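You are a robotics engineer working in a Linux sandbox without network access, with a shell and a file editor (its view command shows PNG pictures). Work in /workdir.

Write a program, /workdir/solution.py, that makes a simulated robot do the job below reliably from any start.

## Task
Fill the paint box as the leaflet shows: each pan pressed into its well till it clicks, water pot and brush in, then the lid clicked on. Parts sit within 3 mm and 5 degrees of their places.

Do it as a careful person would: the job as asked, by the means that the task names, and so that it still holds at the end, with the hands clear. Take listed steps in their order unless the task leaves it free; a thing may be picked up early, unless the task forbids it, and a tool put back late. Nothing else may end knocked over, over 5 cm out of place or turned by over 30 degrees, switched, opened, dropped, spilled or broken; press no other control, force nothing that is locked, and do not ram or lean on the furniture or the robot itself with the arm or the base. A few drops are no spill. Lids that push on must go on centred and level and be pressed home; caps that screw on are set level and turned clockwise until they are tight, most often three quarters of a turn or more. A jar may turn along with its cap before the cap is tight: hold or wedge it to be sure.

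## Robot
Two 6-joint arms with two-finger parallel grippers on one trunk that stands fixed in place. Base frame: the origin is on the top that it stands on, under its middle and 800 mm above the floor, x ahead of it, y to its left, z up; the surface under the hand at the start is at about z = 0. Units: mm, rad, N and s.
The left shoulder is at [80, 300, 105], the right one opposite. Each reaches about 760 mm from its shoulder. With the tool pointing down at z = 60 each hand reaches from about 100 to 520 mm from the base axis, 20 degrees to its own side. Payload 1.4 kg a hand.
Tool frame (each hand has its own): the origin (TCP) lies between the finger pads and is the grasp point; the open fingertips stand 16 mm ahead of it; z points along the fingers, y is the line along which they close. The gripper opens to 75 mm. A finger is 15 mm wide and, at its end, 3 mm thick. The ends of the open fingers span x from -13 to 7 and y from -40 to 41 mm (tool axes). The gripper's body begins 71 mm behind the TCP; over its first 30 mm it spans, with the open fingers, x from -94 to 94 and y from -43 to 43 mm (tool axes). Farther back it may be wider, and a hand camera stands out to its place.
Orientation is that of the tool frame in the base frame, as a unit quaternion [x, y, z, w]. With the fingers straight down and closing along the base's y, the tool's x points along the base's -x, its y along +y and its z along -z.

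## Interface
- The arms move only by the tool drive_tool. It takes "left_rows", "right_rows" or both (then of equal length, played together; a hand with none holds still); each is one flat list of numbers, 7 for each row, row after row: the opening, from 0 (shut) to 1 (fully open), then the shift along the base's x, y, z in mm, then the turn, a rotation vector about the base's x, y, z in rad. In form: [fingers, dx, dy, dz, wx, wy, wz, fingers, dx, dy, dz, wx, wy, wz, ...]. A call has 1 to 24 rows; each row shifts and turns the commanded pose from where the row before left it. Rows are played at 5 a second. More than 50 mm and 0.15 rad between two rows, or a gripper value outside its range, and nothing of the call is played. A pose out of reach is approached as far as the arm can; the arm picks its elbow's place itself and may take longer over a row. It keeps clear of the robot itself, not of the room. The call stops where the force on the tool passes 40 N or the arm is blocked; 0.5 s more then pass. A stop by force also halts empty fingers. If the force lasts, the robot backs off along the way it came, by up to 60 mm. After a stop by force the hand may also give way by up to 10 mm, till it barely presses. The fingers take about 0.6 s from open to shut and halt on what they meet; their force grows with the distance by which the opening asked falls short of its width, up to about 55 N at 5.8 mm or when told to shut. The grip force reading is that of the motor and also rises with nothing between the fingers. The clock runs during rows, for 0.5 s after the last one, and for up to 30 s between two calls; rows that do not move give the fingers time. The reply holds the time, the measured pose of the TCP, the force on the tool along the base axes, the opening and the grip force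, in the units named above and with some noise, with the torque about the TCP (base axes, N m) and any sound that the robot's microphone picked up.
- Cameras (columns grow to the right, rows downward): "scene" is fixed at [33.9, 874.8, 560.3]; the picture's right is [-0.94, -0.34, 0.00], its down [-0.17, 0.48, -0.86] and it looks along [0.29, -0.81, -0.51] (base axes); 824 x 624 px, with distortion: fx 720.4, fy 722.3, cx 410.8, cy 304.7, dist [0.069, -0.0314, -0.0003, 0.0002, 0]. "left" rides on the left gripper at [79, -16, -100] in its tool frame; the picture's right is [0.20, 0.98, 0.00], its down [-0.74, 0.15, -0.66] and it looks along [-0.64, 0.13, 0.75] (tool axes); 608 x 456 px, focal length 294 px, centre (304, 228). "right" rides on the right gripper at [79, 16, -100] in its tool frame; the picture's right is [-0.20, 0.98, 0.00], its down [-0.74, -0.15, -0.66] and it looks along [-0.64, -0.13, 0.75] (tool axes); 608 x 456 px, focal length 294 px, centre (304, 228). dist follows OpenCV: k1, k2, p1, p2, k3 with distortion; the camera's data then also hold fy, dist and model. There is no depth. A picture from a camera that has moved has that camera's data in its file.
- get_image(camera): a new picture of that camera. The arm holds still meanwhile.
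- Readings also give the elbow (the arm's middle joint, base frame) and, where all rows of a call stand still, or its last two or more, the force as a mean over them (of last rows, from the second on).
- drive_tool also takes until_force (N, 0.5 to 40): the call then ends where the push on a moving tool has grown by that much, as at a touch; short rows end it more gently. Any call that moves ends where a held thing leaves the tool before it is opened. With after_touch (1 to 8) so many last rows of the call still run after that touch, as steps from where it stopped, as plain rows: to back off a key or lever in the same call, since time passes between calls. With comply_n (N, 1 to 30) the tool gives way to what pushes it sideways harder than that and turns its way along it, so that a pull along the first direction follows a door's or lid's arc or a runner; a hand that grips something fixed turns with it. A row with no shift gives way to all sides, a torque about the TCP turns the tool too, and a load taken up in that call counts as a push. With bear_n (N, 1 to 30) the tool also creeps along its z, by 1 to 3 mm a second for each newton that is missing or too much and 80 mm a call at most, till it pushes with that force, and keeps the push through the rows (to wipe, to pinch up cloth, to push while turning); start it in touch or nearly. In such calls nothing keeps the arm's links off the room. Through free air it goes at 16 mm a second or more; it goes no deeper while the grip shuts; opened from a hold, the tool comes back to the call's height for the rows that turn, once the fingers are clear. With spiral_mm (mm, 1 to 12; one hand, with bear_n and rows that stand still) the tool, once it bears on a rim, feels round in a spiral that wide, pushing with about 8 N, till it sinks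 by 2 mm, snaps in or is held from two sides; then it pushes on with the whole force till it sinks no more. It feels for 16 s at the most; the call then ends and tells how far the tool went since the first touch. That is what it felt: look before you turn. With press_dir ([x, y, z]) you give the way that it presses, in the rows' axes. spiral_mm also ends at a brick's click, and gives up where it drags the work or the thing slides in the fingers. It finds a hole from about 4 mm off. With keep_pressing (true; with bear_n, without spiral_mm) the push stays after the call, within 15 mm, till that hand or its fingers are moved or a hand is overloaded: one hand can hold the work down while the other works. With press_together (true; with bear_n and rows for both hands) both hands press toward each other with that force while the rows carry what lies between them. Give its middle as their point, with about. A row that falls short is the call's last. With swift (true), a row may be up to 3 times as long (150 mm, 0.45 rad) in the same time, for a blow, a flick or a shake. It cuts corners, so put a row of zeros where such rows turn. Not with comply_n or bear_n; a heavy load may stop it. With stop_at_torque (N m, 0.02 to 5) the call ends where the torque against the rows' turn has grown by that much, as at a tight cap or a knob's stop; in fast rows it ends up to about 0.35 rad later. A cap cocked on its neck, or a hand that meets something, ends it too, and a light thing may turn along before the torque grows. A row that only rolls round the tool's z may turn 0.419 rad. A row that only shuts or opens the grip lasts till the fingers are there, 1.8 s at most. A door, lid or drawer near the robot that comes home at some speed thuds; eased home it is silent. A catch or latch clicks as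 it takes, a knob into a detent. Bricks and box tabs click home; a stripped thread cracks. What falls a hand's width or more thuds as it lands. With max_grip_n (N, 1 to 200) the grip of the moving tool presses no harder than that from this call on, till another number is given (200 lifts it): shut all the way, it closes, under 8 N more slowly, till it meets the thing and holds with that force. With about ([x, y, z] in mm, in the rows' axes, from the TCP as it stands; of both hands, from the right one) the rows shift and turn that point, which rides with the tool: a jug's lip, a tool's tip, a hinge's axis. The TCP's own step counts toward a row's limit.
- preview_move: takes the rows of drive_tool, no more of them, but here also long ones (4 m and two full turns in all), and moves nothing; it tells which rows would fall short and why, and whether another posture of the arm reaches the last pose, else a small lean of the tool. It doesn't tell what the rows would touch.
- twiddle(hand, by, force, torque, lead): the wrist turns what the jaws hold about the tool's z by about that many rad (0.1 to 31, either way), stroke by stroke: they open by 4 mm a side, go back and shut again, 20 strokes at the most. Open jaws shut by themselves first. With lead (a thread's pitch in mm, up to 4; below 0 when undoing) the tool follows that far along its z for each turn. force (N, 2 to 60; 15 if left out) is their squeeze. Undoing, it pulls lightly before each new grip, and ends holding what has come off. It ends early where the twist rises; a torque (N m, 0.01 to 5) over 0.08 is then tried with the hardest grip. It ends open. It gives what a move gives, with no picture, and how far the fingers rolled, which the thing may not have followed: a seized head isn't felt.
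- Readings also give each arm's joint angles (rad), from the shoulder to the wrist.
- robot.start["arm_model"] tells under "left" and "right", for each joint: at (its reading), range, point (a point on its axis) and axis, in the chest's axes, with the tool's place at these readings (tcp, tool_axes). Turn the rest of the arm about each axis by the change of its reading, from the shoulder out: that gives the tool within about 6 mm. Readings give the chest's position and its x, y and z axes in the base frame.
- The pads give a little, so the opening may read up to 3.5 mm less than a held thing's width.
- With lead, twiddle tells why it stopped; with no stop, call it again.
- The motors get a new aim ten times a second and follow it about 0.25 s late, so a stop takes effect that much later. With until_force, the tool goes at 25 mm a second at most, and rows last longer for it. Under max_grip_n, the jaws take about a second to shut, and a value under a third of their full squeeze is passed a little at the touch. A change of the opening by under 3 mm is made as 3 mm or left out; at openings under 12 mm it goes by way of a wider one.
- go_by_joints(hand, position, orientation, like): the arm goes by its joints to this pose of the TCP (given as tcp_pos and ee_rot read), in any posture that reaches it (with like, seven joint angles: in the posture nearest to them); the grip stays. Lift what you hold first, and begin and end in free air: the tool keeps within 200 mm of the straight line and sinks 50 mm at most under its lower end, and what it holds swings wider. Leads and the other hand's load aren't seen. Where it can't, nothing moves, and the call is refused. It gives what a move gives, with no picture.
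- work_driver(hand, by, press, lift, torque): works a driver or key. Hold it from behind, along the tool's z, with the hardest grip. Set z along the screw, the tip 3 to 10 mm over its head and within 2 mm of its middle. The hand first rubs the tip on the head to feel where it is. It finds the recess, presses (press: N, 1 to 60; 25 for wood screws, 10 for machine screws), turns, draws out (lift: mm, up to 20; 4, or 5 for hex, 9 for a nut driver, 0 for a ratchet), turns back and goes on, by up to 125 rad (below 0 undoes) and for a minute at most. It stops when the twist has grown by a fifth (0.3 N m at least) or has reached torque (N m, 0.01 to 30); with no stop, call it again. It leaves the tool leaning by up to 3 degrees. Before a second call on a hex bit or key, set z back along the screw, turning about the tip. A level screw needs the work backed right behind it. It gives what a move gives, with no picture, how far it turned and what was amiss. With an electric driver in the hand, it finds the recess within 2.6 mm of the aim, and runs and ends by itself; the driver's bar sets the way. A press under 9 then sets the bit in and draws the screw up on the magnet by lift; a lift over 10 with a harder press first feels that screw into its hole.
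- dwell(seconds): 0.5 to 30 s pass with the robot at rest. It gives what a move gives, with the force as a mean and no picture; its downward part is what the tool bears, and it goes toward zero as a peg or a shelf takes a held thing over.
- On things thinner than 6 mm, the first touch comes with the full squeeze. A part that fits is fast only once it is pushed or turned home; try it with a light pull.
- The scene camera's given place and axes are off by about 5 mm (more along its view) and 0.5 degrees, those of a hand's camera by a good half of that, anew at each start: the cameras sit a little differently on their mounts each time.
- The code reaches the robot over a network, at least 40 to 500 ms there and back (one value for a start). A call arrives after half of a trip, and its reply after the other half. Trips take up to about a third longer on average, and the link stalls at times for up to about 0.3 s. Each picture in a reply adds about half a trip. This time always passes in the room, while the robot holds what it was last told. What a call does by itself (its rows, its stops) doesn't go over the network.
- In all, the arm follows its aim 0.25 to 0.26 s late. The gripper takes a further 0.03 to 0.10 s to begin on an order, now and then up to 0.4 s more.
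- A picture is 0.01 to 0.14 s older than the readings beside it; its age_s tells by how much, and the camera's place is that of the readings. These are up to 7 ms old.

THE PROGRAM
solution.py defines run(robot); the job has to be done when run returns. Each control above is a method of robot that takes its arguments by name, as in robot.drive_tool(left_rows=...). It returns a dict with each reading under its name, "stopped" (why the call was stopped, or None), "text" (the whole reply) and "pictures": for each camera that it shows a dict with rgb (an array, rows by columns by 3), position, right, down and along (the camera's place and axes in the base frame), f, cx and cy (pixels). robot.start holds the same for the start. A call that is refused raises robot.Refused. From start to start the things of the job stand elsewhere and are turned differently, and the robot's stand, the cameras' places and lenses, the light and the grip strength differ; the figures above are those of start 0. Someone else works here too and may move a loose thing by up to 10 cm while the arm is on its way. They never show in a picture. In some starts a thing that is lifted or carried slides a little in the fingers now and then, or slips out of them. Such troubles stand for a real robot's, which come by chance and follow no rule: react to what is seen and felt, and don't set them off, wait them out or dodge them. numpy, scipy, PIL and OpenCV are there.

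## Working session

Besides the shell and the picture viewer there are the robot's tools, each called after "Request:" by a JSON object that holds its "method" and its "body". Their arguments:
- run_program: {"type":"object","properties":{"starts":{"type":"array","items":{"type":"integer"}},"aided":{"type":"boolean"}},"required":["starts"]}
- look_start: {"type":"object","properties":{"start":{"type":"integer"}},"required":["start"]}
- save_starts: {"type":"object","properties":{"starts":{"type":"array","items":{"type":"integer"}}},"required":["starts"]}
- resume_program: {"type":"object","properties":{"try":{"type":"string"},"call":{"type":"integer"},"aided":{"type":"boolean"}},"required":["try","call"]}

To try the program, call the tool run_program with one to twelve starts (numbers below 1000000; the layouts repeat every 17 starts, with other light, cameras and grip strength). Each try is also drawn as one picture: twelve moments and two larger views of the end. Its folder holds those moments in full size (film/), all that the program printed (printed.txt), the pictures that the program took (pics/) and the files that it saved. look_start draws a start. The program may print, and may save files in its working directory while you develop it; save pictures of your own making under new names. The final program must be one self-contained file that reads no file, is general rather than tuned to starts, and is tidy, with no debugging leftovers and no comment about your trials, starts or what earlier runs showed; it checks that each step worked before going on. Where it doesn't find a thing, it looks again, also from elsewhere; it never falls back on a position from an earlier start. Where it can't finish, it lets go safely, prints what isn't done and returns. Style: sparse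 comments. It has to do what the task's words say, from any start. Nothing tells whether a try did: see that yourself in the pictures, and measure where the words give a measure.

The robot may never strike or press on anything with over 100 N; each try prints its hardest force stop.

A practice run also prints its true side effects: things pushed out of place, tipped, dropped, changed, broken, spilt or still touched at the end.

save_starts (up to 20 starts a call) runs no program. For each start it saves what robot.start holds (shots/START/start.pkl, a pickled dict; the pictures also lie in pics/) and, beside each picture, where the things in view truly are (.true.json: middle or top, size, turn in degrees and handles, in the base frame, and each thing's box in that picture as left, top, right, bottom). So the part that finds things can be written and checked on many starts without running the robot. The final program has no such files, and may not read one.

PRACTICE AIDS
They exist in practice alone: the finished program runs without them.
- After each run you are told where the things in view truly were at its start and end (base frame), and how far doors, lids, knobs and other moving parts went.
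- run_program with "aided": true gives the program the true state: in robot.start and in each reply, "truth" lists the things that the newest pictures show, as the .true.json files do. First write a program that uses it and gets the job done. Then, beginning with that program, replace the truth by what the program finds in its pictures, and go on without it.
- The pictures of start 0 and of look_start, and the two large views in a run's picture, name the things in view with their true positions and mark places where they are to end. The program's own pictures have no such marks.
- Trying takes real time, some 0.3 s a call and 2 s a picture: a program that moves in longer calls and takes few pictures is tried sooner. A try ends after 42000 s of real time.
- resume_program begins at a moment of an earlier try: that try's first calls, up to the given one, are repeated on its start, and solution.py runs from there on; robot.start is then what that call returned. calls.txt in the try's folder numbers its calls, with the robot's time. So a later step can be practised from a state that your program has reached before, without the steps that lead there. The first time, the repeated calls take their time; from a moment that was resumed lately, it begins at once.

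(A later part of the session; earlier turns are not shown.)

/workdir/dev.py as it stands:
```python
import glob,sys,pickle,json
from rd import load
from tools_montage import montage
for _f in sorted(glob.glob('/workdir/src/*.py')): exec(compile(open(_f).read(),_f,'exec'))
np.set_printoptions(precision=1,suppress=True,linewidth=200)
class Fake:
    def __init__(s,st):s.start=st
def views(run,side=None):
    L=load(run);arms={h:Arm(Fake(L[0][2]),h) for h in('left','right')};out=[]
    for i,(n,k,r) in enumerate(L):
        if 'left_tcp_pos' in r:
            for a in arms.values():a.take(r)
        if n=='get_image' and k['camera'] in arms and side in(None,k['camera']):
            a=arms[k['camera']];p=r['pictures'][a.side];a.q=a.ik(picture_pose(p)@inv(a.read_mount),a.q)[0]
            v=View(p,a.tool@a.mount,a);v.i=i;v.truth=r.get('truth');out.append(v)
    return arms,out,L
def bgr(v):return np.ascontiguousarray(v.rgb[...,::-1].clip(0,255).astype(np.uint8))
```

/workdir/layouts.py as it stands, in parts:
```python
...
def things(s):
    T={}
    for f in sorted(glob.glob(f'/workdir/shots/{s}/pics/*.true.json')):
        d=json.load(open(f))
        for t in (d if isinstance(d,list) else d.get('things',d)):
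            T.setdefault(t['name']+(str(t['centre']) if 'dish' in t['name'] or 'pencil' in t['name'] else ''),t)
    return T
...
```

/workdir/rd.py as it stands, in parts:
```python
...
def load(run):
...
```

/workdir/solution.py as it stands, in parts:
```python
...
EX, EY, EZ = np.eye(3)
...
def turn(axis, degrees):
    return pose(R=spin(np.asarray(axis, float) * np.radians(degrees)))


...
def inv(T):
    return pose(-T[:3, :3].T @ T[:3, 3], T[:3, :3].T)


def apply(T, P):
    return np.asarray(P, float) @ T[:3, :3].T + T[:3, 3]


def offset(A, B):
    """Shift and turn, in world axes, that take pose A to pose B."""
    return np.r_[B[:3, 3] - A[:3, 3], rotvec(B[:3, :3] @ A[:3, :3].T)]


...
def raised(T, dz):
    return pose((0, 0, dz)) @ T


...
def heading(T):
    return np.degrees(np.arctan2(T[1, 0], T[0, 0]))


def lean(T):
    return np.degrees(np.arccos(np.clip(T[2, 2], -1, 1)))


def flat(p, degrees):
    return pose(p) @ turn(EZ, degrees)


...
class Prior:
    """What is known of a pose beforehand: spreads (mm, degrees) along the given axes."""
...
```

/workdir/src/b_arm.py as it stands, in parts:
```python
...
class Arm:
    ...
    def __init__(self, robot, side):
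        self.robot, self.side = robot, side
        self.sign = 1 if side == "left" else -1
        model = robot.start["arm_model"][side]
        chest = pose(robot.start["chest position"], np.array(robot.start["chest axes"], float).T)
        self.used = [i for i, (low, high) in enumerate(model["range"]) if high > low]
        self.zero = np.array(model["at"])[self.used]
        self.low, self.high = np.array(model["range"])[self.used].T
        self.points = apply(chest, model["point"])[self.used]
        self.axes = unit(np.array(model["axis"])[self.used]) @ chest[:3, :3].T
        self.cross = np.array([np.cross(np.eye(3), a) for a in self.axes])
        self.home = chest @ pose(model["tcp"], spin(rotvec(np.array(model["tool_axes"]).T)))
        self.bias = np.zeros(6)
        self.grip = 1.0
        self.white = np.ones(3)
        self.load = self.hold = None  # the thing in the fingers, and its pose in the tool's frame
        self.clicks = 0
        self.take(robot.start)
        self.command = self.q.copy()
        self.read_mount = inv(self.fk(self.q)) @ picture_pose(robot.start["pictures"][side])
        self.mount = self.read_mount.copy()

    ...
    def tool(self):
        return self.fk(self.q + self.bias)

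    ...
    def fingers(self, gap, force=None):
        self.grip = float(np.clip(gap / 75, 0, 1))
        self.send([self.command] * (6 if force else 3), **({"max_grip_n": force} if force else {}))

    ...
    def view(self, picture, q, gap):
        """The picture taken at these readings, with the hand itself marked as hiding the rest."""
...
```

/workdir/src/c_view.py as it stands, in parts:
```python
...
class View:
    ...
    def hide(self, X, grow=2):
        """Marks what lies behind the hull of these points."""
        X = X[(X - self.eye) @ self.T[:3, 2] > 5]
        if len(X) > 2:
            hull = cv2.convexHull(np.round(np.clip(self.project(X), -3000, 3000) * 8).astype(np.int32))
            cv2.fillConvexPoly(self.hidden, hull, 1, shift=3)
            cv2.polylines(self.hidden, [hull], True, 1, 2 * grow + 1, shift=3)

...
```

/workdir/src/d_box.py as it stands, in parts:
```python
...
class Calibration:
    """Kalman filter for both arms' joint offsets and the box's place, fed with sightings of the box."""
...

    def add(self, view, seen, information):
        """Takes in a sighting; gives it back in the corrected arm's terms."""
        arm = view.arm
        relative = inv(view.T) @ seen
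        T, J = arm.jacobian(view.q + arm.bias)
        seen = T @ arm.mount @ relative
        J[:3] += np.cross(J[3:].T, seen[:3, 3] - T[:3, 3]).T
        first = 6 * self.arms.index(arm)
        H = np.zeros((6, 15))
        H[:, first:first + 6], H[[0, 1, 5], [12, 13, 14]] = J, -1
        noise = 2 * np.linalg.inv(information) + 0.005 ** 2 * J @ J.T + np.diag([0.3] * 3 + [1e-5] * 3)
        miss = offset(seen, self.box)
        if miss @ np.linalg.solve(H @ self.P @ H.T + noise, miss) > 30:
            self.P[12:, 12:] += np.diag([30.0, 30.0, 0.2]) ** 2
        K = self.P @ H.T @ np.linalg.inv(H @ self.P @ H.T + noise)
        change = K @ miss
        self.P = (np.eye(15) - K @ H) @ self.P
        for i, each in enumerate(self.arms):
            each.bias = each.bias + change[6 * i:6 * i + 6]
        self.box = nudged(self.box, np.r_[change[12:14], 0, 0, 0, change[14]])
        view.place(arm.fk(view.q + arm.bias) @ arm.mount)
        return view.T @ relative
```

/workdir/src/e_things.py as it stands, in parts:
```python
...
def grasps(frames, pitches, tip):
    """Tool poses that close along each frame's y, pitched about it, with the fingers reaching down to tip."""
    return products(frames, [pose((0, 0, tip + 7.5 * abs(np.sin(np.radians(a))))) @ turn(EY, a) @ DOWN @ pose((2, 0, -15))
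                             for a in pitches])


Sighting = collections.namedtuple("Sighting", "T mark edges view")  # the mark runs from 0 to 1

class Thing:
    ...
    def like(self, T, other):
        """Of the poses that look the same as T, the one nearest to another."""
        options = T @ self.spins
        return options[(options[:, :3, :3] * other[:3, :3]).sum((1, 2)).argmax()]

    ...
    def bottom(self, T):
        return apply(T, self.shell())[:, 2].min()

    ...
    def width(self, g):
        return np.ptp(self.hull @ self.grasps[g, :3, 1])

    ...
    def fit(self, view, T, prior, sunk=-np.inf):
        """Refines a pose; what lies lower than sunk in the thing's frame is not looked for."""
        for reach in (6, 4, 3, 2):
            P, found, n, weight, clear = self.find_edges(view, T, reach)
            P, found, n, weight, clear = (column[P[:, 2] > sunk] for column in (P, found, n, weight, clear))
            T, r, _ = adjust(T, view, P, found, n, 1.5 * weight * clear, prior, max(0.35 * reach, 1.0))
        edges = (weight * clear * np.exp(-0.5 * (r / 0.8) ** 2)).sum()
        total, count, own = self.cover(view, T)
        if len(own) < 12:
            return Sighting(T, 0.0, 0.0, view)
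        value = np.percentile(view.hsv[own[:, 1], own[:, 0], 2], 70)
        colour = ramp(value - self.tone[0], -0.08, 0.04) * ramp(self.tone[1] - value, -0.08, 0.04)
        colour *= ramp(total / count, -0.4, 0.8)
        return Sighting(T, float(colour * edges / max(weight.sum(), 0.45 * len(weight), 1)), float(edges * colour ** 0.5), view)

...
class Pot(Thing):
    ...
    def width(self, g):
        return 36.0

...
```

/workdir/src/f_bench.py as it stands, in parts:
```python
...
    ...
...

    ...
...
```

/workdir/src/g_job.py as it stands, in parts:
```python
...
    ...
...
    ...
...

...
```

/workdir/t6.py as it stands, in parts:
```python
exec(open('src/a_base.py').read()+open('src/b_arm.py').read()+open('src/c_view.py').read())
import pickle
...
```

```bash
    steps = ((-2.5, 3.6, 1), (3, 3.6, 1), (2.5, 1.5, 0.5), (2, 0, 0), (0, 0, 0))

    def __init__(self):
        super().__init__("water pot", pose((*POT_WELL, 13.5 - self.depth)), self.spins[::15])

    def room(self, X):
        return box_distance(np.stack([norm(X[..., :2]), X[..., 2]], -1), self.half[1:])

    def width(self, g):
        return 36.0

    def entries(self):
        return [(self.half * (u - EZ), u, np.radians(16 * np.cross(EZ, u))) for u in ring(1, 0, 8)]


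def along_y(*rings):
    return apply(turn(EX, -90), lathe(*rings))


class Brush(Thing):
    half, stack = np.array([6, 75, 6]), 1
    parts = (Part("gold", along_y((5.8, -45), (5.8, -25))), Part("black", along_y((6, -25), (6, 62), (3.8, 73), (2, 75))),
             Part("brown", along_y((0.5, -75), (3.7, -66), (5.7, -55), (5.5, -45))))
    attitudes = turns(EZ, range(0, 360, 4))
    height, distance, sway, slight, spins = 12.0, 75.0, 6, 3, turns(EY, range(0, 360, 2))
    grasps = pose((0, 7, 0)) @ grasps(products(turns(EY, range(-30, 31, 10)), turns(EZ, (90, -90))), (-16, -8, 0, 8, 16), -4.5)
    squeeze, forces, clicks = 25, (), False
    depth, tilts, steps = 6.0, np.zeros(3), ((0, 5, 0),)

    def __init__(self):
        super().__init__("brush", pose((*GROOVE, 6 - self.depth)), turns(EY, range(-30, 31, 10)))

    def width(self, g):
        return 12.0


class Lid(Thing):
    """It is clear: only its knob has a colour, and its walls show as faint straight lines."""

    half = np.array([62.5, 105, 17.5])
    parts = (Part("knob", lathe((10.2, 19), (10.2, 36)), 1.5),)
    attitudes = turns(EZ, range(0, 180, 3))
    height, distance, sway, slight = 45.0, 65.0, (4, 4, 6), 2.5
    grasps = grasps(turns(EZ, range(0, 360, 15)), range(-24, 25, 8), 21.5)
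    lift = 45.0
    depth, tilts = 6.0, np.array([4, 2.5, 0])
    steps = ((4, 2.5, 1), (-2.5, 2.5, 1), (-2, 1.5, 0.5), (-1, 1, 0), (0, 0, 0))

    def __init__(self):
        super().__init__("lid", pose((0, 0, 17.5 - self.depth)))

    def shell(self):
        P = np.array(list(itertools.product(np.linspace(-1, 1, 7), np.linspace(-1, 1, 11), (-1, 1))))
        return P[abs(P[:, :2]).max(1) == 1] * self.half

    def room(self, X):
        return np.minimum(box_distance(X, self.half), box_distance(X - 27.5 * EZ, (12, 12, 10)))

    def width(self, g):
        return 24.0

    def wall_edges(self, view, T, reach):
        P, m = [], []
        for half, z in (((60.5, 103), -17.5), (self.half[:2], 17.5)):
            for axis, s in itertools.product((0, 1), (1, -1)):
                for t in np.linspace(-1, 1, 5 + 3 * (1 - axis)) * (half[1 - axis] - 16):
                    m.append(s * np.eye(3)[axis])
                    P.append(m[-1] * half[axis] + t * np.eye(3)[1 - axis] + z * EZ)
        P, m = np.array(P), np.array(m)
        X, along = apply(T, P), np.cross(m, EZ) @ T[:3, :3].T
        uv, n = view.across(X, along, m @ T[:3, :3].T)
        steps = np.arange(-reach - 2, reach + 2.01, 0.5)
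        p = np.log(profiles(view.rgb, uv, n, steps, 10.8).sum(2) + 30)
        slope = p[:, :-4] - p[:, 4:]
        inside = (P[:, 2] < 0) & (((view.project(X + 35 * T[:3, 2]) - uv) * n).sum(1) > 5)
        slope = np.where(inside[:, None], slope, abs(slope))
        strength = slope / (abs(slope) + 0.03)
        k = (strength[:, 2:-2] * np.exp(-0.5 * (steps[4:-4] / reach) ** 2)).argmax(1) + 2
        found = uv + n * (steps[2] + 0.5 * crest(slope, k))[:, None]
        shown = np.all([view.shows(view.project(X + t * along) + a * n) for t in (-9, 0, 9) for a in (-3, 3)], 0)
        return P, found, n, shown * np.where(inside, 3.0, 1.0), ramp(strength[np.arange(len(P)), k], 0.15, 0.5)

    def find_edges(self, view, T, reach):
        knob = super().find_edges(view, T, reach)
        knob[3] = 0.5 * knob[3]
        return [np.concatenate(pair) for pair in zip(knob, self.wall_edges(view, T, 1.3 * reach))]

    def promise(self, view, T):
        _, _, _, weight, clear = self.wall_edges(view, T, 4)
        return weight @ (clear - 0.4)


E
cat > src/f_bench.py <<'E'
CELL = 5.0
FLOOR = apply(pose((350, 0, 0)), plan_grid(400, 700, CELL))
BOARD_HALF = np.array([130.0, 300.0])
SURVEY = ((400, 300), (400, 460), (240, 440), (220, 270), (230, 80), (400, 110))


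def worth(sighting):
    return sighting.mark * np.interp(norm(sighting.T[:3, 3] - sighting.view.eye), (200, 350), (1, 0.7))


class Bench:
    """What is known of the bench and the things on it, and the moves that keep clear of them."""

    def __init__(self, robot):
        self.arms = [Arm(robot, "left"), Arm(robot, "right")]
        self.things = [Pan(colour) for colour in WELLS] + [Pot(), Brush(), Lid()]
        self.busy = self.calibration = self.board = None
        self.wood, self.seen, self.hills = np.zeros((3,) + FLOOR.shape[:2])
        self.random = np.random.default_rng(0)

    @property
    def box(self):
        return self.calibration.box

    def where(self, thing):
        if thing.seated:
            return self.box @ thing.seat
        return max(thing.leads, key=worth).T if thing.leads else None

    def loose(self):
        return [thing for thing in self.things if not thing.seated and all(arm.load is not thing for arm in self.arms)]

    def room(self, X, skip=None, box_top=0.0):
        """How far points stay from the things, the box and whatever else stands on the bench."""
        i = np.clip(np.round((X[..., :2] - FLOOR[0, 0, :2]) / CELL).astype(int), 0, np.array(self.hills.shape) - 1)
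        hill = self.hills[i[..., 0], i[..., 1]]
        room = np.where(hill > 0, 0.5 * (X[..., 2] - hill), 99.0)
        if self.calibration:
            room = np.minimum(room, box_distance(apply(inv(self.box), X) - (box_top - 20) * EZ, (62.5, 105, 20)))
        for thing in self.things:
            T = self.where(thing)
            if thing is not skip and T is not None:
                room = np.minimum(room, thing.room(apply(inv(T), X)))
        return room

    def clearance(self, arm, poses):
        """The room of the hand and its load at each pose."""
        P = hand_points(max(arm.gap, 75 * arm.grip))
        if arm.load:
            P = np.vstack([P, apply(arm.hold, arm.load.shell())])
        X = apply_all(poses, P)
        return np.minimum(self.room(X), X[..., 2] - BOARD_TOP).min(-1)

    def travel(self, arm, goal):
        """Takes a hand to a pose by the lowest way that keeps clear, with the other hand out of its way."""
        if self.busy not in (None, arm):
            self.park(self.busy)
        self.busy = arm
        q, room = arm.solve(goal)
        if room < -0.01:
            raise Trouble(f"the {arm.side} hand cannot reach")
        heights = (0, 75, 90, 105, 120, 140) if self.calibration else (110,)
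        routes = [arm.route(q, height) for height in heights]
        rooms = np.array([self.clearance(arm, arm.fk(route + arm.bias)).min() for route in routes])
        arm.follow(routes[np.argmax(rooms > min(22, rooms.max() - 1))], 3)

    def park(self, arm):
        self.travel(arm, pose((280, 420 * arm.sign, 150)) @ turn(EY, -12) @ turn(EZ, 20 * arm.sign) @ DOWN)
        self.busy = None

    def nearest(self, point):
        return min(self.arms, key=lambda arm: norm(point[:2] - arm.points[0, :2]) - 60 * (arm is self.busy))

    def see(self, arm, point, distance, twist=0.0):
        """A picture with the fingers pointing at a place from that far away, as upright as they can."""
        arm.grip = 1.0
        F = arm.outward(np.asarray(point, float))
        options = np.array([drawn_back(F @ turn(EY, -a) @ turn(EZ, twist + more_twist) @ DOWN, distance + more)
                            for more in (0, 25, 60) for more_twist in (0, 50, -50) for a in range(0, 49, 6)])
        good = np.minimum(arm.solve(options)[1] / 0.04, self.clearance(arm, options) / 15)
        if good.max() < 0.3:
            raise Trouble(f"the {arm.side} hand cannot get a view")
        self.travel(arm, options[np.argmax(np.minimum(good, 1))])
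        return arm.look()

    def survey(self, arm, jitter=0.0):
        views = []
        for x, y in SURVEY + self.random.uniform(-1, 1, (len(SURVEY), 2)) * jitter:
            views.append(self.see(arm, (x, y * arm.sign, 10), 130, self.random.uniform(-2, 2) * jitter))
        return views

    def explore(self):
        """Looks over the bench, finds the box, and learns from it how each arm and camera truly stand."""
        for arm in self.arms:
            arm.sync()
        views = []
        for jitter in (0, 25, 40):
            views += [view for arm in self.arms for view in self.survey(arm, jitter)]
            edges, box = max((search_box(view) for view in views), key=lambda found: found[0])
            if edges > 150:
                break
        else:
            raise Trouble("the paint box was not found")
        self.calibration = Calibration(self.arms, flat((*box[:2, 3], BOX_TOP), heading(box)))
        for arm in self.arms[::-1]:
            views += self.calibrate(arm, [view for view in views if view.arm is arm])
        for view in views:
            self.notice(view.arm.view(view.picture, view.q, view.gap))

    def calibrate(self, arm, earlier):
        views = []
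        for more in (0, 20, -20):
            views += [self.see(arm, self.box[:3, 3] + (0, y * arm.sign, 0), distance, twist * arm.sign + more)
                      for y, distance, twist in ((0, 110, 0), (30, 75, 55), (-20, 80, -45))]
            mount = mount_from_tips(arm, earlier + views)
            arm.mount = arm.mount if mount is None else mount
            good = []
            for view in views[-3:]:
                view = arm.view(view.picture, view.q, view.gap)
                if self.sight_box(view, wide=True) is not None:
                    good.append(view)
            if len(good) > 1 and (mount is not None or more < 0):
                arm.white = box_white(good, self.box)
                return views
        raise Trouble(f"the {arm.side} camera cannot make out the paint box")

    def sight_box(self, view, wide=False):
        """The box's pose as this picture shows it, or None."""
        filled = [thing for thing in self.things if thing.seated]
        for thing in filled:
            view.hide(apply(self.where(thing), thing.hull), 4)
        for spread in (50,) if wide else (0, 20, 110):
            guess = match_box(view, self.box, spread, range(-9, 10, 3), (0.93, 1, 1.07)) if spread else self.box
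            T, edges, share, information = fit_box(view, guess, [thing.name for thing in filled])
            if edges > 50 and share > 0.55:
                return self.calibration.add(view, T, information)
        return None

    def notice(self, view, wanted=None):
        """Takes in what a picture shows of the loose things and of the bench."""
        for thing in self.things:
            if thing.seated:
                view.hide(apply(self.where(thing), thing.hull), 6)
        for thing in self.loose():
            found = []
            for uv in thing.blobs(view):
                on_box = (abs(apply(inv(self.box), view.hit(uv, BOX_TOP + thing.height))[:2]) < BOX_HALF).all()
                found.append(thing.sight(view, uv, BOX_TOP if on_box else BOARD_TOP, 8 if thing is wanted else 2))
            found = [s for s in found if s.mark > 0.22]
            thing.leads = found + [old for old in thing.leads if not self.outdated(thing, old, view, found)]
        self.chart(view)

    @staticmethod
    def outdated(thing, old, view, found):
        p = old.T[:3, 3]
        if norm(p - view.eye) < 260 and view.shows(view.project(apply(old.T, thing.parts[0].hull)), 12).mean() > 0.7:
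            return True
        return any(norm(s.T[:3, 3] - p) < 25 and worth(s) > 0.8 * worth(old) or s.mark > max(0.7, old.mark - 0.15) for s in found)

    def chart(self, view):
        """Where the bare bench is not to be seen, something is taken to stand, as steep as a propped-up card."""
        distance = norm(FLOOR - view.eye)
        shown = view.shows(view.project(FLOOR)) & ((FLOOR - view.eye) @ view.T[:3, 2] > 30)
        weight = shown * view.eye[2] / distance * (200 / distance) ** 2
        fade = 1 - 0.2 * np.minimum(weight, 1)
        self.wood = self.wood * fade + weight * view.sample(view.paint("wood"), FLOOR)
        self.seen = self.seen * fade + weight
        covered = np.where(self.seen > 0.01, 1 - 2 * self.wood / np.maximum(self.seen, 0.01), 0).astype(np.float32)
        self.board = match_board(covered, self.box)
        taken = (covered > 0.1) & (box_distance(apply(inv(self.board), FLOOR)[..., :2], BOARD_HALF) > 8)
        for thing in self.things:
            T = self.where(thing)
            if T is not None:
                taken &= thing.room(apply(inv(T), FLOOR + T[2, 3] * EZ)) > 12
        taken = cv2.morphologyEx(taken.astype(np.uint8), cv2.MORPH_OPEN, np.ones((3, 3)))
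        taken = cv2.morphologyEx(taken, cv2.MORPH_CLOSE, np.ones((5, 5)))
        self.hills = np.clip(1.9 * CELL * (cv2.distanceTransform(taken, cv2.DIST_L2, 5) - 1), 0, 260) * (FLOOR[..., 0] > 140)

    def find(self, thing):
        """Gets a close, clear view of a thing, and gives its pose."""
        point, doubts = None, []
        for n in range(18):
            if n % 6 == 5 or not thing.leads and point is None:
                for arm in self.arms:
                    for view in self.survey(arm, 30):
                        self.notice(view)
            leads = [(worth(s) * 0.7 ** sum(norm(s.T[:3, 3] - p) < 30 for p in doubts), apply(s.T, thing.aim))
                     for s in thing.leads]
            value, best = max(leads, key=lambda lead: lead[0], default=(0, None))
            lost = value < 0.3 and point is not None and n % 6 < 3
            point = point if lost or best is None else best
            if point is None:
                continue
            with contextlib.suppress(Trouble):
                view = self.see(self.nearest(point), point, thing.distance + 60 * lost, (0, 60, -60)[n % 3])
                self.notice(view, thing)
                s = max((s for s in thing.leads if s.view is view), key=worth, default=None)
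                if s and s.mark > max(0.56 - 0.025 * n, 0.36) and norm(apply(s.T, thing.aim) - point) < 45 and not lost:
                    thing.leads = [s]
                    return s.T
            doubts.append(point)
        raise Trouble(f"the {thing.name} was not found")

    def free_spots(self, thing, count=6):
        """Places on the board with room for a thing, near to both arms."""
        reach = norm(thing.half[:2])
        P = apply(self.board, plan_grid(*np.maximum(BOARD_HALF - 8 - 0.8 * reach, 1), 10)).reshape(-1, 3)
        room = self.room(P + (BOARD_TOP + 8) * EZ, thing) - reach
        cost = np.max([norm(P[:, :2] - arm.points[0, :2]) for arm in self.arms], 0) - 3 * np.minimum(room, 40)
        cost = np.where(room > 10, cost + self.random.uniform(0, 30, len(P)), np.inf)
        spots = []
        while len(spots) < count and cost.min() < np.inf:
            spots.append(P[cost.argmin()])
            cost[norm(P - spots[-1]) < 65] = np.inf
        return spots


def match_board(covered, box):
    """The pose of the board under the box, from a map of where the bench is covered."""
    best = (-np.inf,)
    for a in heading(box) + np.arange(-3, 4):
        d = box_distance(apply(turn(EZ, -a), plan_grid(330, 330, CELL))[..., :2], BOARD_HALF)
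        score = cv2.filter2D(covered, -1, np.where(abs(d) < 20, -np.sign(d), 0).astype(np.float32), borderType=cv2.BORDER_CONSTANT)
        score[norm(FLOOR[..., :2] - box[:2, 3]) > 180] = -np.inf
        best = max(best, (score.max(), a, score.argmax()))
    return flat(FLOOR.reshape(-1, 3)[best[2]], best[1])


E
python - <<'E'
s=open('/workdir/src/d_box.py').read()
s=s.replace('''TIP = np.array''','''def search_box(view):
    """Looks for the box anywhere in a picture. Gives the number of edge points that fit, and the pose."""
    middle = pose(view.hit(view.centre * (1, 0.7), BOX_TOP))
    rough = match_box(view, middle, 150, range(0, 360, 6), cell=3)
    found = [fit_box(view, match_box(view, rough @ turn(EZ, a), 15, range(-4, 5, 4), (0.93, 1, 1.07))) for a in (0, 180)]
    return max(((edges * (share > 0.6), T) for T, edges, share, _ in found), key=lambda pair: pair[0])


def box_white(views, box):
    """The colour cast of a camera, from the box's white top."""
    P = apply(box, plan_grid(56, 98, 2))
    colours = np.vstack([view.sample(view.rgb, P)[view.shows(view.project(P))] for view in views])
    colours = colours[(colours.min(1) > 110) & (colours.max(1) < 245)]
    return np.median(colours / colours.mean(1, keepdims=True), 0) if len(colours) > 50 else np.ones(3)


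TIP = np.array''')
open('/workdir/src/d_box.py','w').write(s)
s=open('/workdir/src/e_things.py').read()
s=s.replace('''    height, distance = 5.0, 55.0  # of the first part over the board; from where to look
''','''    height = 5.0  # of the first part over the board, as a first guess
    aim, distance = np.zeros(3), 55.0  # what to point at for a close look, and from how far
''')
s=s.replace('''    height, distance, sway, slight = 45.0, 65.0, (4, 4, 6), 2.5
''','''    height, aim, distance, sway, slight = 45.0, 20 * EZ, 70.0, (4, 4, 6), 2.5
''')
open('/workdir/src/e_things.py','w').write(s)
E
cat > src/g_job.py <<'E'
class Planner:
    """Chooses the hand and the grasp, and a place to put a thing down between where no grasp serves both ends."""

    def __init__(self, bench, thing):
        self.bench, self.thing = bench, thing

    def rate(self, poses, spare, lift, box_top=0.0, tilt=38, wanted=None):
        """Costs of each arm and grasp for the thing at each pose, with the fingers that much wider than it."""
        thing = self.thing
        tools = np.asarray(poses)[:, None] @ thing.grasps
        costs = np.full((2,) + tools.shape[:2], np.inf)
        leaning = 180 - lean(tools)
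        i, g = np.nonzero((leaning < tilt) & (True if wanted is None else wanted))
        if not len(i):
            return costs
        widths = np.round([thing.width(k) for k in range(len(thing.grasps))])[g]
        floor = np.minimum([thing.bottom(T) for T in poses], BOARD_TOP)[i]
        clear = np.zeros(len(i))
        for width in set(widths):
            for k in np.array_split(np.flatnonzero(widths == width), 1 + len(i) // 500):
                X = apply_all(tools[i[k], g[k]], hand_points(width + spare))
                clear[k] = np.minimum(self.bench.room(X, thing, box_top), 2 + X[..., 2] - floor[k, None]).min(-1)
        i, g, clear = i[clear > 0.5], g[clear > 0.5], clear[clear > 0.5]
        for a, arm in enumerate(self.bench.arms if len(i) else ()):
            room = arm.solve(tools[i, g])[1]
            for other in (raised(tools[i, g], lift), drawn_back(tools[i, g], 0.8 * lift)):
                if (room > 0.025).any():
                    room[room > 0.025] = np.minimum(room[room > 0.025], arm.solve(other[room > 0.025])[1] + 0.02)
            cost = (leaning[i, g] / 30) ** 2 + 2 * ramp(-clear, -9, 0) ** 2 + 1.5 * ramp(-room, -0.12, -0.02) ** 2
            costs[a, i, g] = np.where(room > 0.025, cost, np.inf)
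        return costs

    def seat_costs(self, seats, wanted=None):
        costs = self.rate(self.bench.box @ seats, 7, self.thing.depth + 0.5 * self.thing.lift, -9, 26, wanted)
        return costs + (180 - lean(seats[:, None] @ self.thing.grasps)) / 25

    def plan(self, T):
        """The arm, the grasp, and either a seat in the box or a pose in which to put the thing down."""
        thing = self.thing
        take = self.rate([T], 14, thing.lift)[:, 0] + thing.failures
        seats = self.seat_costs(thing.seats)
        total = take[:, None] + seats
        if total.min() < 6:
            a, s, g = np.unravel_index(total.argmin(), total.shape)
            return self.bench.arms[a], g, thing.seats[s], None
        for attitudes in (thing.rests[:1], thing.rests):
            cost, a, g, release = self.detour(take, seats.min(1), attitudes)
            if cost + 2 < total.min():
                return self.bench.arms[a], g, None, release
            if total.min() < np.inf:
                a, s, g = np.unravel_index(total.argmin(), total.shape)
                return self.bench.arms[a], g, thing.seats[s], None
        raise Trouble(f"there is no way to take the {thing.name}")

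    def detour(self, take, seat, attitudes):
        """The best first step of a way to the seat that puts the thing down up to three times."""
        thing = self.thing
        rests, releases, owner, extra = [], [], [], []
        for spot, yaw, R in itertools.product(self.bench.free_spots(thing), range(0, 360, 45), attitudes):
            upright = lean(R) < 1
            tips = (0,) if len(thing.rests) == 1 else (0, 16, -16, 30, -30) if upright else (0, 16, -16)
            for axis, tip in [(EX, 0)] + list(itertools.product((EX, EY), tips[1:])):
                T = flat(spot, yaw) @ turn(axis, tip) @ R
                releases.append(raised(T, BOARD_TOP - thing.bottom(T)))
                owner.append(len(rests))
                extra.append(abs(tip) / 12 + (not upright))
            T = flat(spot, yaw) @ R
            rests.append(raised(T, BOARD_TOP - thing.bottom(T)))
        if not rests:
            return np.inf, 0, 0, None
        rounds = 2 * (len(attitudes) > 1)
        retake = self.rate(rests, 14, thing.lift, wanted=None if rounds else np.isfinite(seat).any(0))
        leave = self.rate(releases, 10, 20, wanted=None if rounds else np.isfinite(take).any(0)) + np.array(extra)[:, None]
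        value = (retake + seat[:, None]).min((0, 2))
        for _ in range(rounds):
            onward = (leave + value[owner, None]).min(1) + 3
            value = np.minimum(value, (retake + onward[:, None]).min((0, 2)))
        total = take[:, None] + leave + value[owner, None]
        a, r, g = np.unravel_index(total.argmin(), total.shape)
        return total.min(), a, g, releases[r]


class Job:
    def __init__(self, robot):
        self.bench = Bench(robot)

    def stow(self, thing):
        """Brings one thing to its place, starting afresh from a look at it whenever a step has not worked."""
        for _ in range(14):
            try:
                self.advance(thing)
            except Trouble as trouble:
                print(f"{thing.name}: {trouble}")
                self.recover()
            if thing.seated:
                return
        raise Trouble(f"the {thing.name} would not go into its place")

    def advance(self, thing):
        bench = self.bench
        T = bench.find(thing)
        if apart(thing.like(T, bench.box @ thing.seat), bench.box @ thing.seat)[0] < 8 and self.finish(thing):
            return
        arm, g, seat, release = Planner(bench, thing).plan(T)
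        thing.failures[bench.arms.index(arm), g] += 0.7
        self.pick(arm, thing, T, g)
        if seat is None:
            self.put_down(arm, release)
        else:
            self.insert(arm, seat)
            self.finish(thing, arm)

    def pick(self, arm, thing, T, g):
        bench, grasp, width = self.bench, thing.grasps[g], thing.width(g)
        arm.grip = (width + 14) / 75
        bench.travel(arm, drawn_back(T @ grasp, 0.8 * thing.lift))
        view = arm.look()
        bench.notice(view, thing)
        again = [s for s in thing.leads if s.view is view and s.mark > 0.3]
        again.append(thing.fit(view, T, Prior(T, 6, 3)))
        again = [s._replace(T=thing.like(s.T, T)) for s in again]
        best = max(again, key=lambda s: s.edges * (1 + 0.15 * (apart(s.T, T) < (12, 12)).all()))
        if best.mark < 0.3 or (apart(best.T, T) > (12, 12)).any():
            raise Trouble("it does not lie as it seemed to")
        T = flat(best.T[:3, 3], heading(best.T)) if lean(T) < 2 and lean(best.T) < thing.slight else best.T
        arm.move(drawn_back(T @ grasp, 16), 10)
        arm.place(T @ grasp, 6)
        hold = inv(arm.tool) @ T
        arm.fingers(0, thing.squeeze)
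        arm.load, thing.leads, thing.clicked = thing, [], False
        arm.hold = pose((hold[0, 3], 0, hold[2, 3]), grasp[:3, :3].T)
        arm.last_place, arm.width = T[:3, 3], width
        self.check_grip(arm)
        arm.rise(thing.lift)
        self.check_grip(arm)

    def check_grip(self, arm):
        if not -5 < arm.gap - arm.width < 2.5:
            raise Trouble("the fingers do not hold it as they should")

    def view_load(self, arm):
        """Measures how the thing sits in the fingers, where it may have slid. Gives the picture."""
        self.check_grip(arm)
        thing, view, tool = arm.load, arm.look(), arm.tool
        T = tool @ arm.hold
        best = thing.fit(view, T, Prior(T, (2.5, 0.6, 2), (1, 5, 1.5), tool[:3, :3]))
        for x, z, pitch in itertools.product((-5, 0, 5), (0, 5), (-14, 0, 14)):
            guess = tool @ pose((x, 0, 12 + z)) @ turn(EY, pitch) @ pose((0, 0, -12)) @ arm.hold
            other = thing.fit(view, guess, Prior(guess, (3, 0.6, 3), (1, 7, 1.5), tool[:3, :3]))
            best = other if other.edges > 1.2 * best.edges else best
        if best.mark < 0.25:
            raise Trouble("it cannot be made out in the fingers")
        arm.hold = inv(tool) @ best.T
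        for part in thing.parts:
            view.hide(apply(best.T, part.hull), 4)
        return view

    def let_go(self, arm):
        thing, T = arm.load, arm.tool @ arm.hold
        arm.load = None
        arm.fingers(arm.gap + 9)
        thing.leads = [Sighting(T, 0.5, 0.0, T[:3, 3])]
        arm.move(drawn_back(arm.tool, 14), 7, 0)
        arm.rise(thing.lift)

    def put_down(self, arm, release):
        bench, thing = self.bench, arm.load
        bench.travel(arm, raised(release @ inv(arm.hold), 20))
        bench.notice(self.view_load(arm))
        if bench.room(apply(release, thing.shell())).min() < 3:
            raise Trouble("its new place is taken")
        arm.move(raised(release, 0.5) @ inv(arm.hold), 5)
        self.let_go(arm)

    def insert(self, arm, seat):
        """Sets one corner in with a margin, draws it against the walls, lowers the rest and presses."""
        bench, thing = self.bench, arm.load
        box = bench.box

        def on_way(entry, shift, height, share):
            corner, way, tilt = entry
            return box @ seat @ pose(corner + shift * way + height * EZ, spin(share * tilt)) @ pose(-corner) @ inv(arm.hold)

        def merit(entry):
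            poses = np.array([on_way(entry, first, height, 1) for height in (thing.steps[0][1], thing.lift)])
            X = apply_all(poses, hand_points(arm.gap))
            return min(arm.solve(poses)[1].min() * 100, 8) + min(bench.room(X, box_top=-3).min(), 6) + bench.random.uniform(0, 0.5)

        first = thing.steps[0][0]
        entry = max(thing.entries(), key=merit)
        bench.travel(arm, on_way(entry, first, thing.lift, 1))
        for height in (12, 4, None):
            box = bench.sight_box(self.view_load(arm))
            if box is None:
                raise Trouble("the box cannot be made out")
            if height:
                arm.place(on_way(entry, first, thing.depth + height, 1), 8, 1.5 if height > 4 else 0.8)
        arm.place(on_way(entry, *thing.steps[0]), 2, 0.8, 2)
        clicks = arm.clicks
        for step in thing.steps[1:]:
            arm.move(on_way(entry, *step), 1.5)
        bench.calibration.loosen()
        if thing.forces and arm.clicks == clicks:
            arm.press((arm.tool @ arm.hold)[:3, 3], thing.forces)
        thing.clicked = arm.clicks > clicks
        self.let_go(arm)

    def misfit(self, thing, view):
        """How far a thing is from its place in the box, as a share of what is allowed."""
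        for part in thing.parts:
            view.spare(apply(self.bench.box @ thing.seat, part.hull))
        box = self.bench.sight_box(view)
        if box is None:
            return np.inf
        seat = box @ thing.seat
        s = thing.fit(view, seat, Prior(seat, 3, 5), thing.depth - thing.half[2] + 0.5)
        return max(apart(thing.like(s.T, seat), seat) / (3, 6)) if s.mark > 0.3 else np.inf

    def finish(self, thing, arm=None):
        """Checks that a thing is in its place, and presses it home with the fingertips if it has not clicked."""
        bench = self.bench
        point = apply(bench.box @ thing.seat, thing.aim)
        arm = arm or bench.nearest(point)
        for twist in (0, 50):
            misfit = self.misfit(thing, bench.see(arm, point, thing.distance, twist))
            if misfit < 1 + thing.clicked:
                break
        else:
            return False
        if thing.clicks and not thing.clicked:
            self.push_home(arm, thing)
            if self.misfit(thing, bench.see(arm, point, thing.distance)) > 1 + thing.clicked:
                return False
        thing.seated, thing.leads = True, []
        return True

    def push_home(self, arm, thing):
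        bench = self.bench
        top = apply(bench.box @ thing.seat, (0, 0, thing.hull[:, 2].max()))
        options = np.array([drawn_back(arm.outward(top) @ turn(EY, -a) @ DOWN, 15) for a in range(0, 33, 4)])
        goal = options[np.argmax(np.minimum(arm.solve(raised(options, 20))[1], 0.06))]
        arm.grip = 0.1
        bench.travel(arm, raised(goal, 20))
        arm.place(raised(goal, 6))
        arm.move(goal, 3)
        thing.clicked = arm.press(top, thing.forces + (33,))
        arm.rise(25)

    def recover(self):
        """Frees the hand at work and puts down what it holds."""
        bench, arm = self.bench, self.bench.busy
        if arm is None:
            return
        thing = arm.load
        if thing and arm.gap < arm.width - 6:
            arm.load = None
            below = np.r_[arm.tool[:2, 3], BOARD_TOP + thing.height]
            thing.leads = [Sighting(pose(below), 0.45, 0.0, below)]
        with contextlib.suppress(Trouble):
            arm.rise(20)
        arm.sync()
        if arm.load:
            self.set_aside(arm)

    def set_aside(self, arm):
        bench, thing = self.bench, arm.load
        T = arm.tool @ arm.hold
        options = []
        for spot, yaw in itertools.product(bench.free_spots(thing, 12), range(0, 360, 30)):
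            for R in (np.eye(4), pose(R=T[:3, :3])):
                release = flat(spot, yaw) @ R
                options.append(raised(release, BOARD_TOP + 1 - thing.bottom(release)) @ inv(arm.hold))
        with contextlib.suppress(Trouble):
            if options:
                options = np.array(options)
                good = np.minimum(arm.solve(raised(options, 20))[1] / 0.04, bench.clearance(arm, raised(options, 12)) / 8)
                goal = options[np.argmax(np.minimum(good, 1) - ramp(180 - lean(options), 30, 50))]
                bench.travel(arm, raised(goal, 20))
                arm.move(goal, 5)
        with contextlib.suppress(Trouble):
            self.let_go(arm)


def run(robot):
    job = Job(robot)
    bench = job.bench
    try:
        bench.explore()
        for thing in bench.things:
            job.stow(thing)
    except Trouble as trouble:
        print(trouble)
        job.recover()
    with contextlib.suppress(Trouble):
        if bench.busy:
            bench.busy.grip = 1.0
            bench.park(bench.busy)
    left = [thing.name for thing in bench.things if not thing.seated]
    print("Not done: " + ", ".join(left) if left else "The paint box is filled and shut.")
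E
```

```text
(no output)
```

```bash
cd /workdir
python - <<'E'
import re
def sub(f,*pairs):
    s=open(f).read()
    for a,b in pairs:
        assert a in s,(f,a)
        s=s.replace(a,b)
    open(f,'w').write(s)
sub('src/e_things.py',('"T mark edges view"','"T mark edges eye"'),('0.0, 0.0, view)','0.0, 0.0, view.eye)'),('float(edges * colour ** 0.5), view)','float(edges * colour ** 0.5), view.eye)'))
sub('src/f_bench.py',('sighting.view.eye','sighting.eye'),('s.view is view','s.eye is view.eye'),
('''    def sight_box(self, view, wide=False):
        """The box's pose as this picture shows it, or None."""
        filled = [thing for thing in self.things if thing.seated]
        for thing in filled:
            view.hide(apply(self.where(thing), thing.hull), 4)
''','''    def sight_box(self, view, wide=False, also=None):
        """The box's pose as this picture shows it, or None."""
        filled = [thing for thing in self.things if thing.seated or thing is also]
        for thing, part in ((thing, part) for thing in filled for part in thing.parts):
            view.hide(apply(self.box @ thing.seat, part.hull), 4)
'''))
sub('src/g_job.py',('s.view is view','s.eye is view.eye'),('arm.last_place, arm.width = T[:3, 3], width','arm.width = width'),
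('''        for part in thing.parts:
            view.spare(apply(self.bench.box @ thing.seat, part.hull))
        box = self.bench.sight_box(view)
        if box is None:
            return np.inf
''','''        hidden = view.hidden.copy()
        box = self.bench.sight_box(view, also=thing)
        if box is None:
            return np.inf
        view.hidden = hidden
'''))
sub('src/b_arm.py',('self.load = self.hold = None  # the thing in the fingers, and its pose in the tool\'s frame','self.load = self.hold = self.width = None  # the thing in the fingers, its pose in the tool\'s frame and its width'))
sub('src/d_box.py',('''    def add(self, view, seen, information):''','''    def loosen(self):
        """The box has been touched and may have slid."""
        self.P[12:, 12:] += np.diag([2.0, 2.0, 0.015]) ** 2

    def add(self, view, seen, information):'''))
E
cat > devhooks.py <<'E'

import time as _time,traceback as _tb
np.set_printoptions(precision=1,suppress=True,linewidth=200)
_out=open('trace.txt','w');_R=[None];_t0=_time.process_time();_true={}
def _p(*a):
    print(f'[{_R[0]._n} {_R[0].time:.0f}s]',*a,file=_out,flush=True)
def _T(T):return 'None' if T is None else f'{T[:3,3]} h{heading(T):.0f} l{lean(T):.0f}'
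def _d(A,B):return offset(A,B)*[1,1,1,57.3,57.3,57.3]
def _tr(thing):
    k={'water pot':'little','brush':'short','lid':'paint box lid'}.get(thing.name,thing.name.split()[0]);t=[t for n,t in _R[0].truth.items() if n.startswith(k)]
    return f"true {t[0]['centre']} h{t[0]['yaw']} l{t[0]['tilt']}" if t else ''
def _hook(cls,name,after=None,before=None):
    f=getattr(cls,name)
    def g(self,*a,**k):
        b=before(self,*a,**k) if before else None
        try:r=f(self,*a,**k)
        except Trouble as e:
            _p('  !!',name,e);raise
        if after:after(self,r,b,*a,**k)
        return r
    setattr(cls,name,g)
_hook(Bench,'explore',lambda s,r,b:[_p('box',_T(s.box),'board',_T(s.board),[(a.bias*1000,a.mount[:3,3]-a.read_mount[:3,3],a.white*100) for a in s.arms])]+[_p(' ',t.name,_T(s.where(t)),[round(x.mark,2) for x in t.leads],_tr(t)) for t in s.things])
_hook(Bench,'find',lambda s,r,b,t:_p('FOUND',t.name,_T(r),round(t.leads[0].mark,2),_tr(t)))
_hook(Bench,'notice',lambda s,r,b,v,w=None:w and _p('  notice',[(_T(x.T),round(x.mark,2),round(x.edges)) for x in w.leads if x.eye is v.eye]))
_hook(Bench,'survey',lambda s,r,b,a,j=0:_p('survey',a.side))
_hook(Bench,'sight_box',lambda s,r,b,*a,**k:_p('   box',None if r is None else _d(b,r),_fb[0]),lambda s,*a,**k:s.box)
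_fb=[0];_fit_box=fit_box
def fit_box(*a,**k):
    r=_fit_box(*a,**k);_fb[0]=(r[1],round(float(r[2]),2));return r
_hook(Planner,'plan',lambda s,r,b,T:_p('plan',r[0].side,'g',r[1],'w',round(s.thing.width(r[1])),'pitch',round(180-lean(s.thing.grasps[r[1]])),'picklean',round(180-lean(T@s.thing.grasps[r[1]])),'seat' if r[2] is not None else 'put '+_T(r[3]),f'{_time.process_time()-b:.1f}s'),lambda *a:_time.process_time())
_hook(Job,'pick',lambda s,r,b,a,t,T,g:_p(' picked gap',a.gap,'hold-nominal',_d(inv(t.grasps[g]),a.hold)))
_hook(Job,'view_load',lambda s,r,b,a:_p('  hold',_d(b,a.hold),round(a.load.fit(a.view(r.picture,r.q,r.gap),a.tool@a.hold,Prior(a.tool@a.hold,.1,.1)).mark,2),_T(a.tool@a.hold),_tr(a.load)),lambda s,a:a.hold)
_hook(Arm,'press',lambda s,r,b,*a:_p('  press',r,s.reply[s.side+'_force'],_tr(s.load) if s.load else ''))
_hook(Job,'let_go',lambda s,r,b,a:_p(' let go',_tr(b)),lambda s,a:[_p('  at',_d(s.bench.box@a.load.seat,a.load.like(a.tool@a.hold,s.bench.box@a.load.seat)),_tr(a.load)),a.load][1])
_hook(Job,'misfit',lambda s,r,b,t,v:_p('  misfit',round(float(r),2),_tr(t)))
_hook(Job,'finish',lambda s,r,b,t,a=None:_p('FINISH',t.name,r,'clicked',t.clicked,f'cpu {_time.process_time()-_t0:.0f}'))
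for _n in('insert','put_down','push_home','recover','set_aside'):_hook(Job,_n,None,lambda s,*a,_n=_n:_p(' >',_n))
class _Log:
    def __init__(s,r,dump=True):
        import pickle;s._pk=pickle
        s._r=r;s.start=r.start;s.Refused=r.Refused;s._n=0;s.time=0;s.truth={t['name']:t for t in r.start.get('truth') or []}
        s._f=open('log.pkl','wb') if dump else None;s._dump('start',{},r.start)
    def _dump(s,*e):
        if s._f:s._pk.dump(e,s._f);s._f.flush()
    def __getattr__(s,name):
        fn=getattr(s._r,name)
        def call(**k):
            r=fn(**k);s._n+=1;s._dump(name,k,r);s.time=r.get('time',s.time)
            s.truth.update({t['name']:t for t in r.get('truth') or []})
            h=[l for l in r['text'].split('\n') if 'heard' in l]
            if h or r.get('stopped'):_p('   *',h,r.get('stopped'),[r.get(x+'_force') for x in('left','right')])
            return r
        return call
_run=run
def run(robot,dump=True):
    _R[0]=_Log(robot,dump)
    try:_run(_R[0])
    except Exception:_p(_tb.format_exc());raise
    _p('end cpu',round(_time.process_time()-_t0))
E
cat > mk.sh <<'E'
#!/bin/bash
cd /workdir
if [ "$1" = final ]; then cat src/*.py > solution.py; else cat src/*.py devhooks.py $1 > solution.py; fi
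python -m py_compile solution.py
E
chmod +x mk.sh
cat > t23.py <<'E'
from dev import *
import time
NAMES={'water pot':'little','brush':'short','lid':'paint box lid'}
for k in map(int,sys.argv[1:]):
    st=pickle.load(open(f'shots/{k}/start.pkl','rb'));tr={}
    for f in glob.glob(f'shots/{k}/**/*.true.json',recursive=True):
        j=json.load(open(f));j=j['things'] if isinstance(j,dict) else j
        for t in j:tr[t['name']]=t
    b=Bench(Fake(st));get=lambda th:[t for n,t in tr.items() if n.startswith(NAMES.get(th.name,th.name.split()[0]))][0]
    c=get(b.things[9])['centre'];b.calibration=Calibration(b.arms,flat((c[0]-125,c[1],28),0));b.board=flat((c[0]-75,c[1],0),0)
    for th in b.things:
        t=get(th);T=flat(t['centre'],t['yaw']+(90 if th.name=='lid' else 0))
        if th.name=='lid':T=raised(T,-10)
        if th.name=='brush':T=flat(t['centre'],0)
        if t['tilt']>80:T=T@turn(EY,90)
        th.leads=[Sighting(T,1,1,T[:3,3])]
    out=[];t0=time.time()
    for th in b.things:
        o=th.name[:3]
        for _ in range(4):
            T=b.where(th)
            try:arm,g,seat,rel=Planner(b,th).plan(T)
            except Trouble as e:o+=' FAIL';break
            o+=f' {arm.side[0]}{th.width(g):.0f}/{180-lean(th.grasps[g]):.0f}'
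            if seat is not None:break
            o+=f'>({rel[0,3]:.0f},{rel[1,3]:.0f},l{lean(rel):.0f})'
            R=flat(rel[:3,3],heading(rel)) if lean(rel)<40 else rel
            th.leads=[Sighting(raised(R,9-th.bottom(R)),1,1,R[:3,3])]
        th.seated=True;out.append(o)
    print(k,c[:2],' | '.join(out),f'{time.time()-t0:.0f}s',flush=True)
E
python t23.py $(seq 0 16)
```

```text
0 [410.0, 50.0] yel l32/0 | ora l32/12 | red l32/0 | pin l22/0 | pur l32/0 | blu l32/0 | gre l32/0 | bro l32/0 | wat l36/0 | bru FAIL | lid r24/0 1s
1 [410.0, -50.0] yel l32/0 | ora l32/0 | red l32/0 | pin l32/12 | pur l32/0 | blu l32/0 | gre l32/0 | bro l22/0 | wat l36/12 | bru FAIL | lid r24/0 1s
2 [360.0, 0.0] yel l22/0 | ora l22/0 | red l32/0 | pin l32/0 | pur l32/0 | blu l32/0 | gre l32/0 | bro l32/0 | wat l36/0 | bru FAIL | lid r24/0 1s
3 [410.0, 100.0] yel l32/0 | ora l32/0 | red l32/0 | pin l32/0 | pur l32/0 | blu l32/0 | gre l32/0 | bro l32/0 | wat l36/0 | bru FAIL | lid r24/8 1s
4 [410.0, 50.0] yel l32/0 | ora l32/0 | red l32/0 | pin l32/0 | pur l32/0 | blu l32/0 | gre l32/0 | bro l32/0 | wat l36/0 | bru FAIL | lid r24/0 1s
5 [410.0, -150.0] yel l22/0 | ora r32/0 | red l33/24 | pin r32/0 | pur l22/0 | blu l22/0 | gre l22/0 | bro l33/24 | wat r36/0 | bru FAIL | lid r24/0 1s
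6 [410.0, 50.0] yel l32/0 | ora l32/0 | red l32/0 | pin l32/0 | pur l32/0 | blu l32/0 | gre l32/0 | bro l32/0 | wat l36/0 | bru FAIL | lid r24/0 1s
7 [410.0, -50.0] yel l32/0 | ora l32/0 | red l32/0 | pin r22/0 | pur l32/0 | blu l32/0 | gre l32/0 | bro l22/0 | wat r36/0 | bru FAIL | lid r24/0 1s
8 [410.0, -150.0] yel l22/0 | ora r22/0 | red l22/12 | pin l33/24 | pur l32/0 | blu l22/0 | gre l22/0 | bro r32/12 | wat r36/0 | bru FAIL | lid r24/0 1s
9 [360.0, -50.0] yel l32/0 | ora l32/60>(349,84,l30) l32/0 | red l32/0 | pin l22/0 | pur l22/0 | blu l32/0 | gre l32/0 | bro l32/0 | wat r36/0 | bru FAIL | lid r24/0 1s
10 [410.0, 0.0] yel l32/0 | ora l32/0 | red l32/0 | pin l32/0 | pur l32/0 | blu l32/0 | gre l32/0 | bro l32/0 | wat l36/0 | bru FAIL | lid r24/0 1s
11 [410.0, -50.0] yel l32/0 | ora l32/0 | red l32/0 | pin l32/12 | pur l32/0 | blu l32/0 | gre l32/0 | bro l22/0 | wat r36/0 | bru FAIL | lid r24/0 1s
12 [410.0, -50.0] yel l32/0 | ora l32/0 | red l32/60>(289,114,l30) l32/0 | pin l32/12 | pur l32/0 | blu l32/0 | gre l32/0 | bro l22/0 | wat r36/0 | bru FAIL | lid r24/0 1s
13 [360.0, 0.0] yel l32/0 | ora l22/12 | red l32/0 | pin l22/0 | pur l22/0 | blu l22/0 | gre l32/60>(179,-166,l30) r32/0 | bro l32/0 | wat l36/0 | bru FAIL | lid r24/0 1s
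14 [410.0, -50.0] yel l22/0 | ora l32/0 | red l32/0 | pin l32/12 | pur l32/0 | blu l32/0 | gre l22/0 | bro l22/0 | wat l36/12 | bru FAIL | lid r24/0 1s
15 [410.0, -50.0] yel l22/0 | ora l32/0 | red l32/0 | pin l32/12 | pur l32/0 | blu l32/0 | gre l32/96>(229,114,l90) l32/60>(229,114,l30) l32/0 | bro l22/0 | wat l36/12 | bru FAIL | lid r24/0 6s
16 [410.0, -50.0] yel l32/0 | ora l32/0 | red l32/0 | pin l32/12 | pur l32/0 | blu l32/0 | gre l32/0 | bro l22/0 | wat r36/0 | bru FAIL | lid r24/0 1s
```

```bash
cd /workdir && cat > ed.py <<'E'
def sub(f,*pairs):
    f='/workdir/src/'+{'a':'a_base','b':'b_arm','c':'c_view','d':'d_box','e':'e_things','f':'f_bench','g':'g_job'}[f]+'.py'
    s=open(f).read()
    for a,b in pairs:
        assert a in s,(f,a)
        s=s.replace(a,b)
    open(f,'w').write(s)
def between(f,a,b,new):
    f='/workdir/src/'+{'a':'a_base','b':'b_arm','c':'c_view','d':'d_box','e':'e_things','f':'f_bench','g':'g_job'}[f]+'.py'
    s=open(f).read();i=s.index(a);j=s.index(b,i+1) if b else len(s)
    open(f,'w').write(s[:i]+new+s[j:])
E
python - <<'E'
from ed import *
sub('g',('''    def seat_costs(self, seats, wanted=None):
        costs = self.rate(self.bench.box @ seats, 7, self.thing.depth + 0.5 * self.thing.lift, -9, 26, wanted)
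        return costs + (180 - lean(seats[:, None] @ self.thing.grasps)) / 25
''','''    def seat_costs(self):
        thing = self.thing
        costs = self.rate(raised(self.bench.box @ thing.seats, thing.steps[-1][1]), 5, thing.depth + 0.5 * thing.lift, -7, 26)
        return costs + (180 - lean(thing.seats[:, None] @ thing.grasps)) / 25
'''),('self.seat_costs(thing.seats)','self.seat_costs()'),
('def let_go(self, arm):','def let_go(self, arm, spare=12):'),('arm.fingers(arm.gap + 9)','arm.fingers(arm.width + spare)'),
('''        thing.clicked = arm.clicks > clicks
        self.let_go(arm)''','''        thing.clicked = arm.clicks > clicks
        self.let_go(arm, 5)'''))
s=open('devhooks.py').read()
s=s.replace("_hook(Job,'let_go',lambda s,r,b,a:_p(' let go',_tr(b)),lambda s,a:","_hook(Job,'let_go',lambda s,r,b,a,*x:_p(' let go',_tr(b)),lambda s,a,*x:")
open('devhooks.py','w').write(s)
E
python t23.py 0 2 3 5 && ./mk.sh
```

```text
0 [410.0, 50.0] yel l32/0 | ora l32/12 | red l32/0 | pin l22/0 | pur l32/0 | blu l32/0 | gre l32/0 | bro l32/0 | wat l36/0 | bru FAIL | lid r24/0 1s
2 [360.0, 0.0] yel l22/0 | ora l22/0 | red l22/0 | pin l32/0 | pur l32/0 | blu l32/0 | gre l22/0 | bro l32/0 | wat l36/0 | bru FAIL | lid r24/0 1s
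3 [410.0, 100.0] yel l32/0 | ora l32/0 | red l32/0 | pin l32/0 | pur l32/0 | blu l22/0 | gre l32/0 | bro l32/0 | wat l36/0 | bru FAIL | lid r24/8 1s
5 [410.0, -150.0] yel l22/0 | ora r32/0 | red l33/24 | pin r32/0 | pur l22/0 | blu l22/0 | gre l22/0 | bro l33/24 | wat r36/0 | bru FAIL | lid r24/0 1s
```

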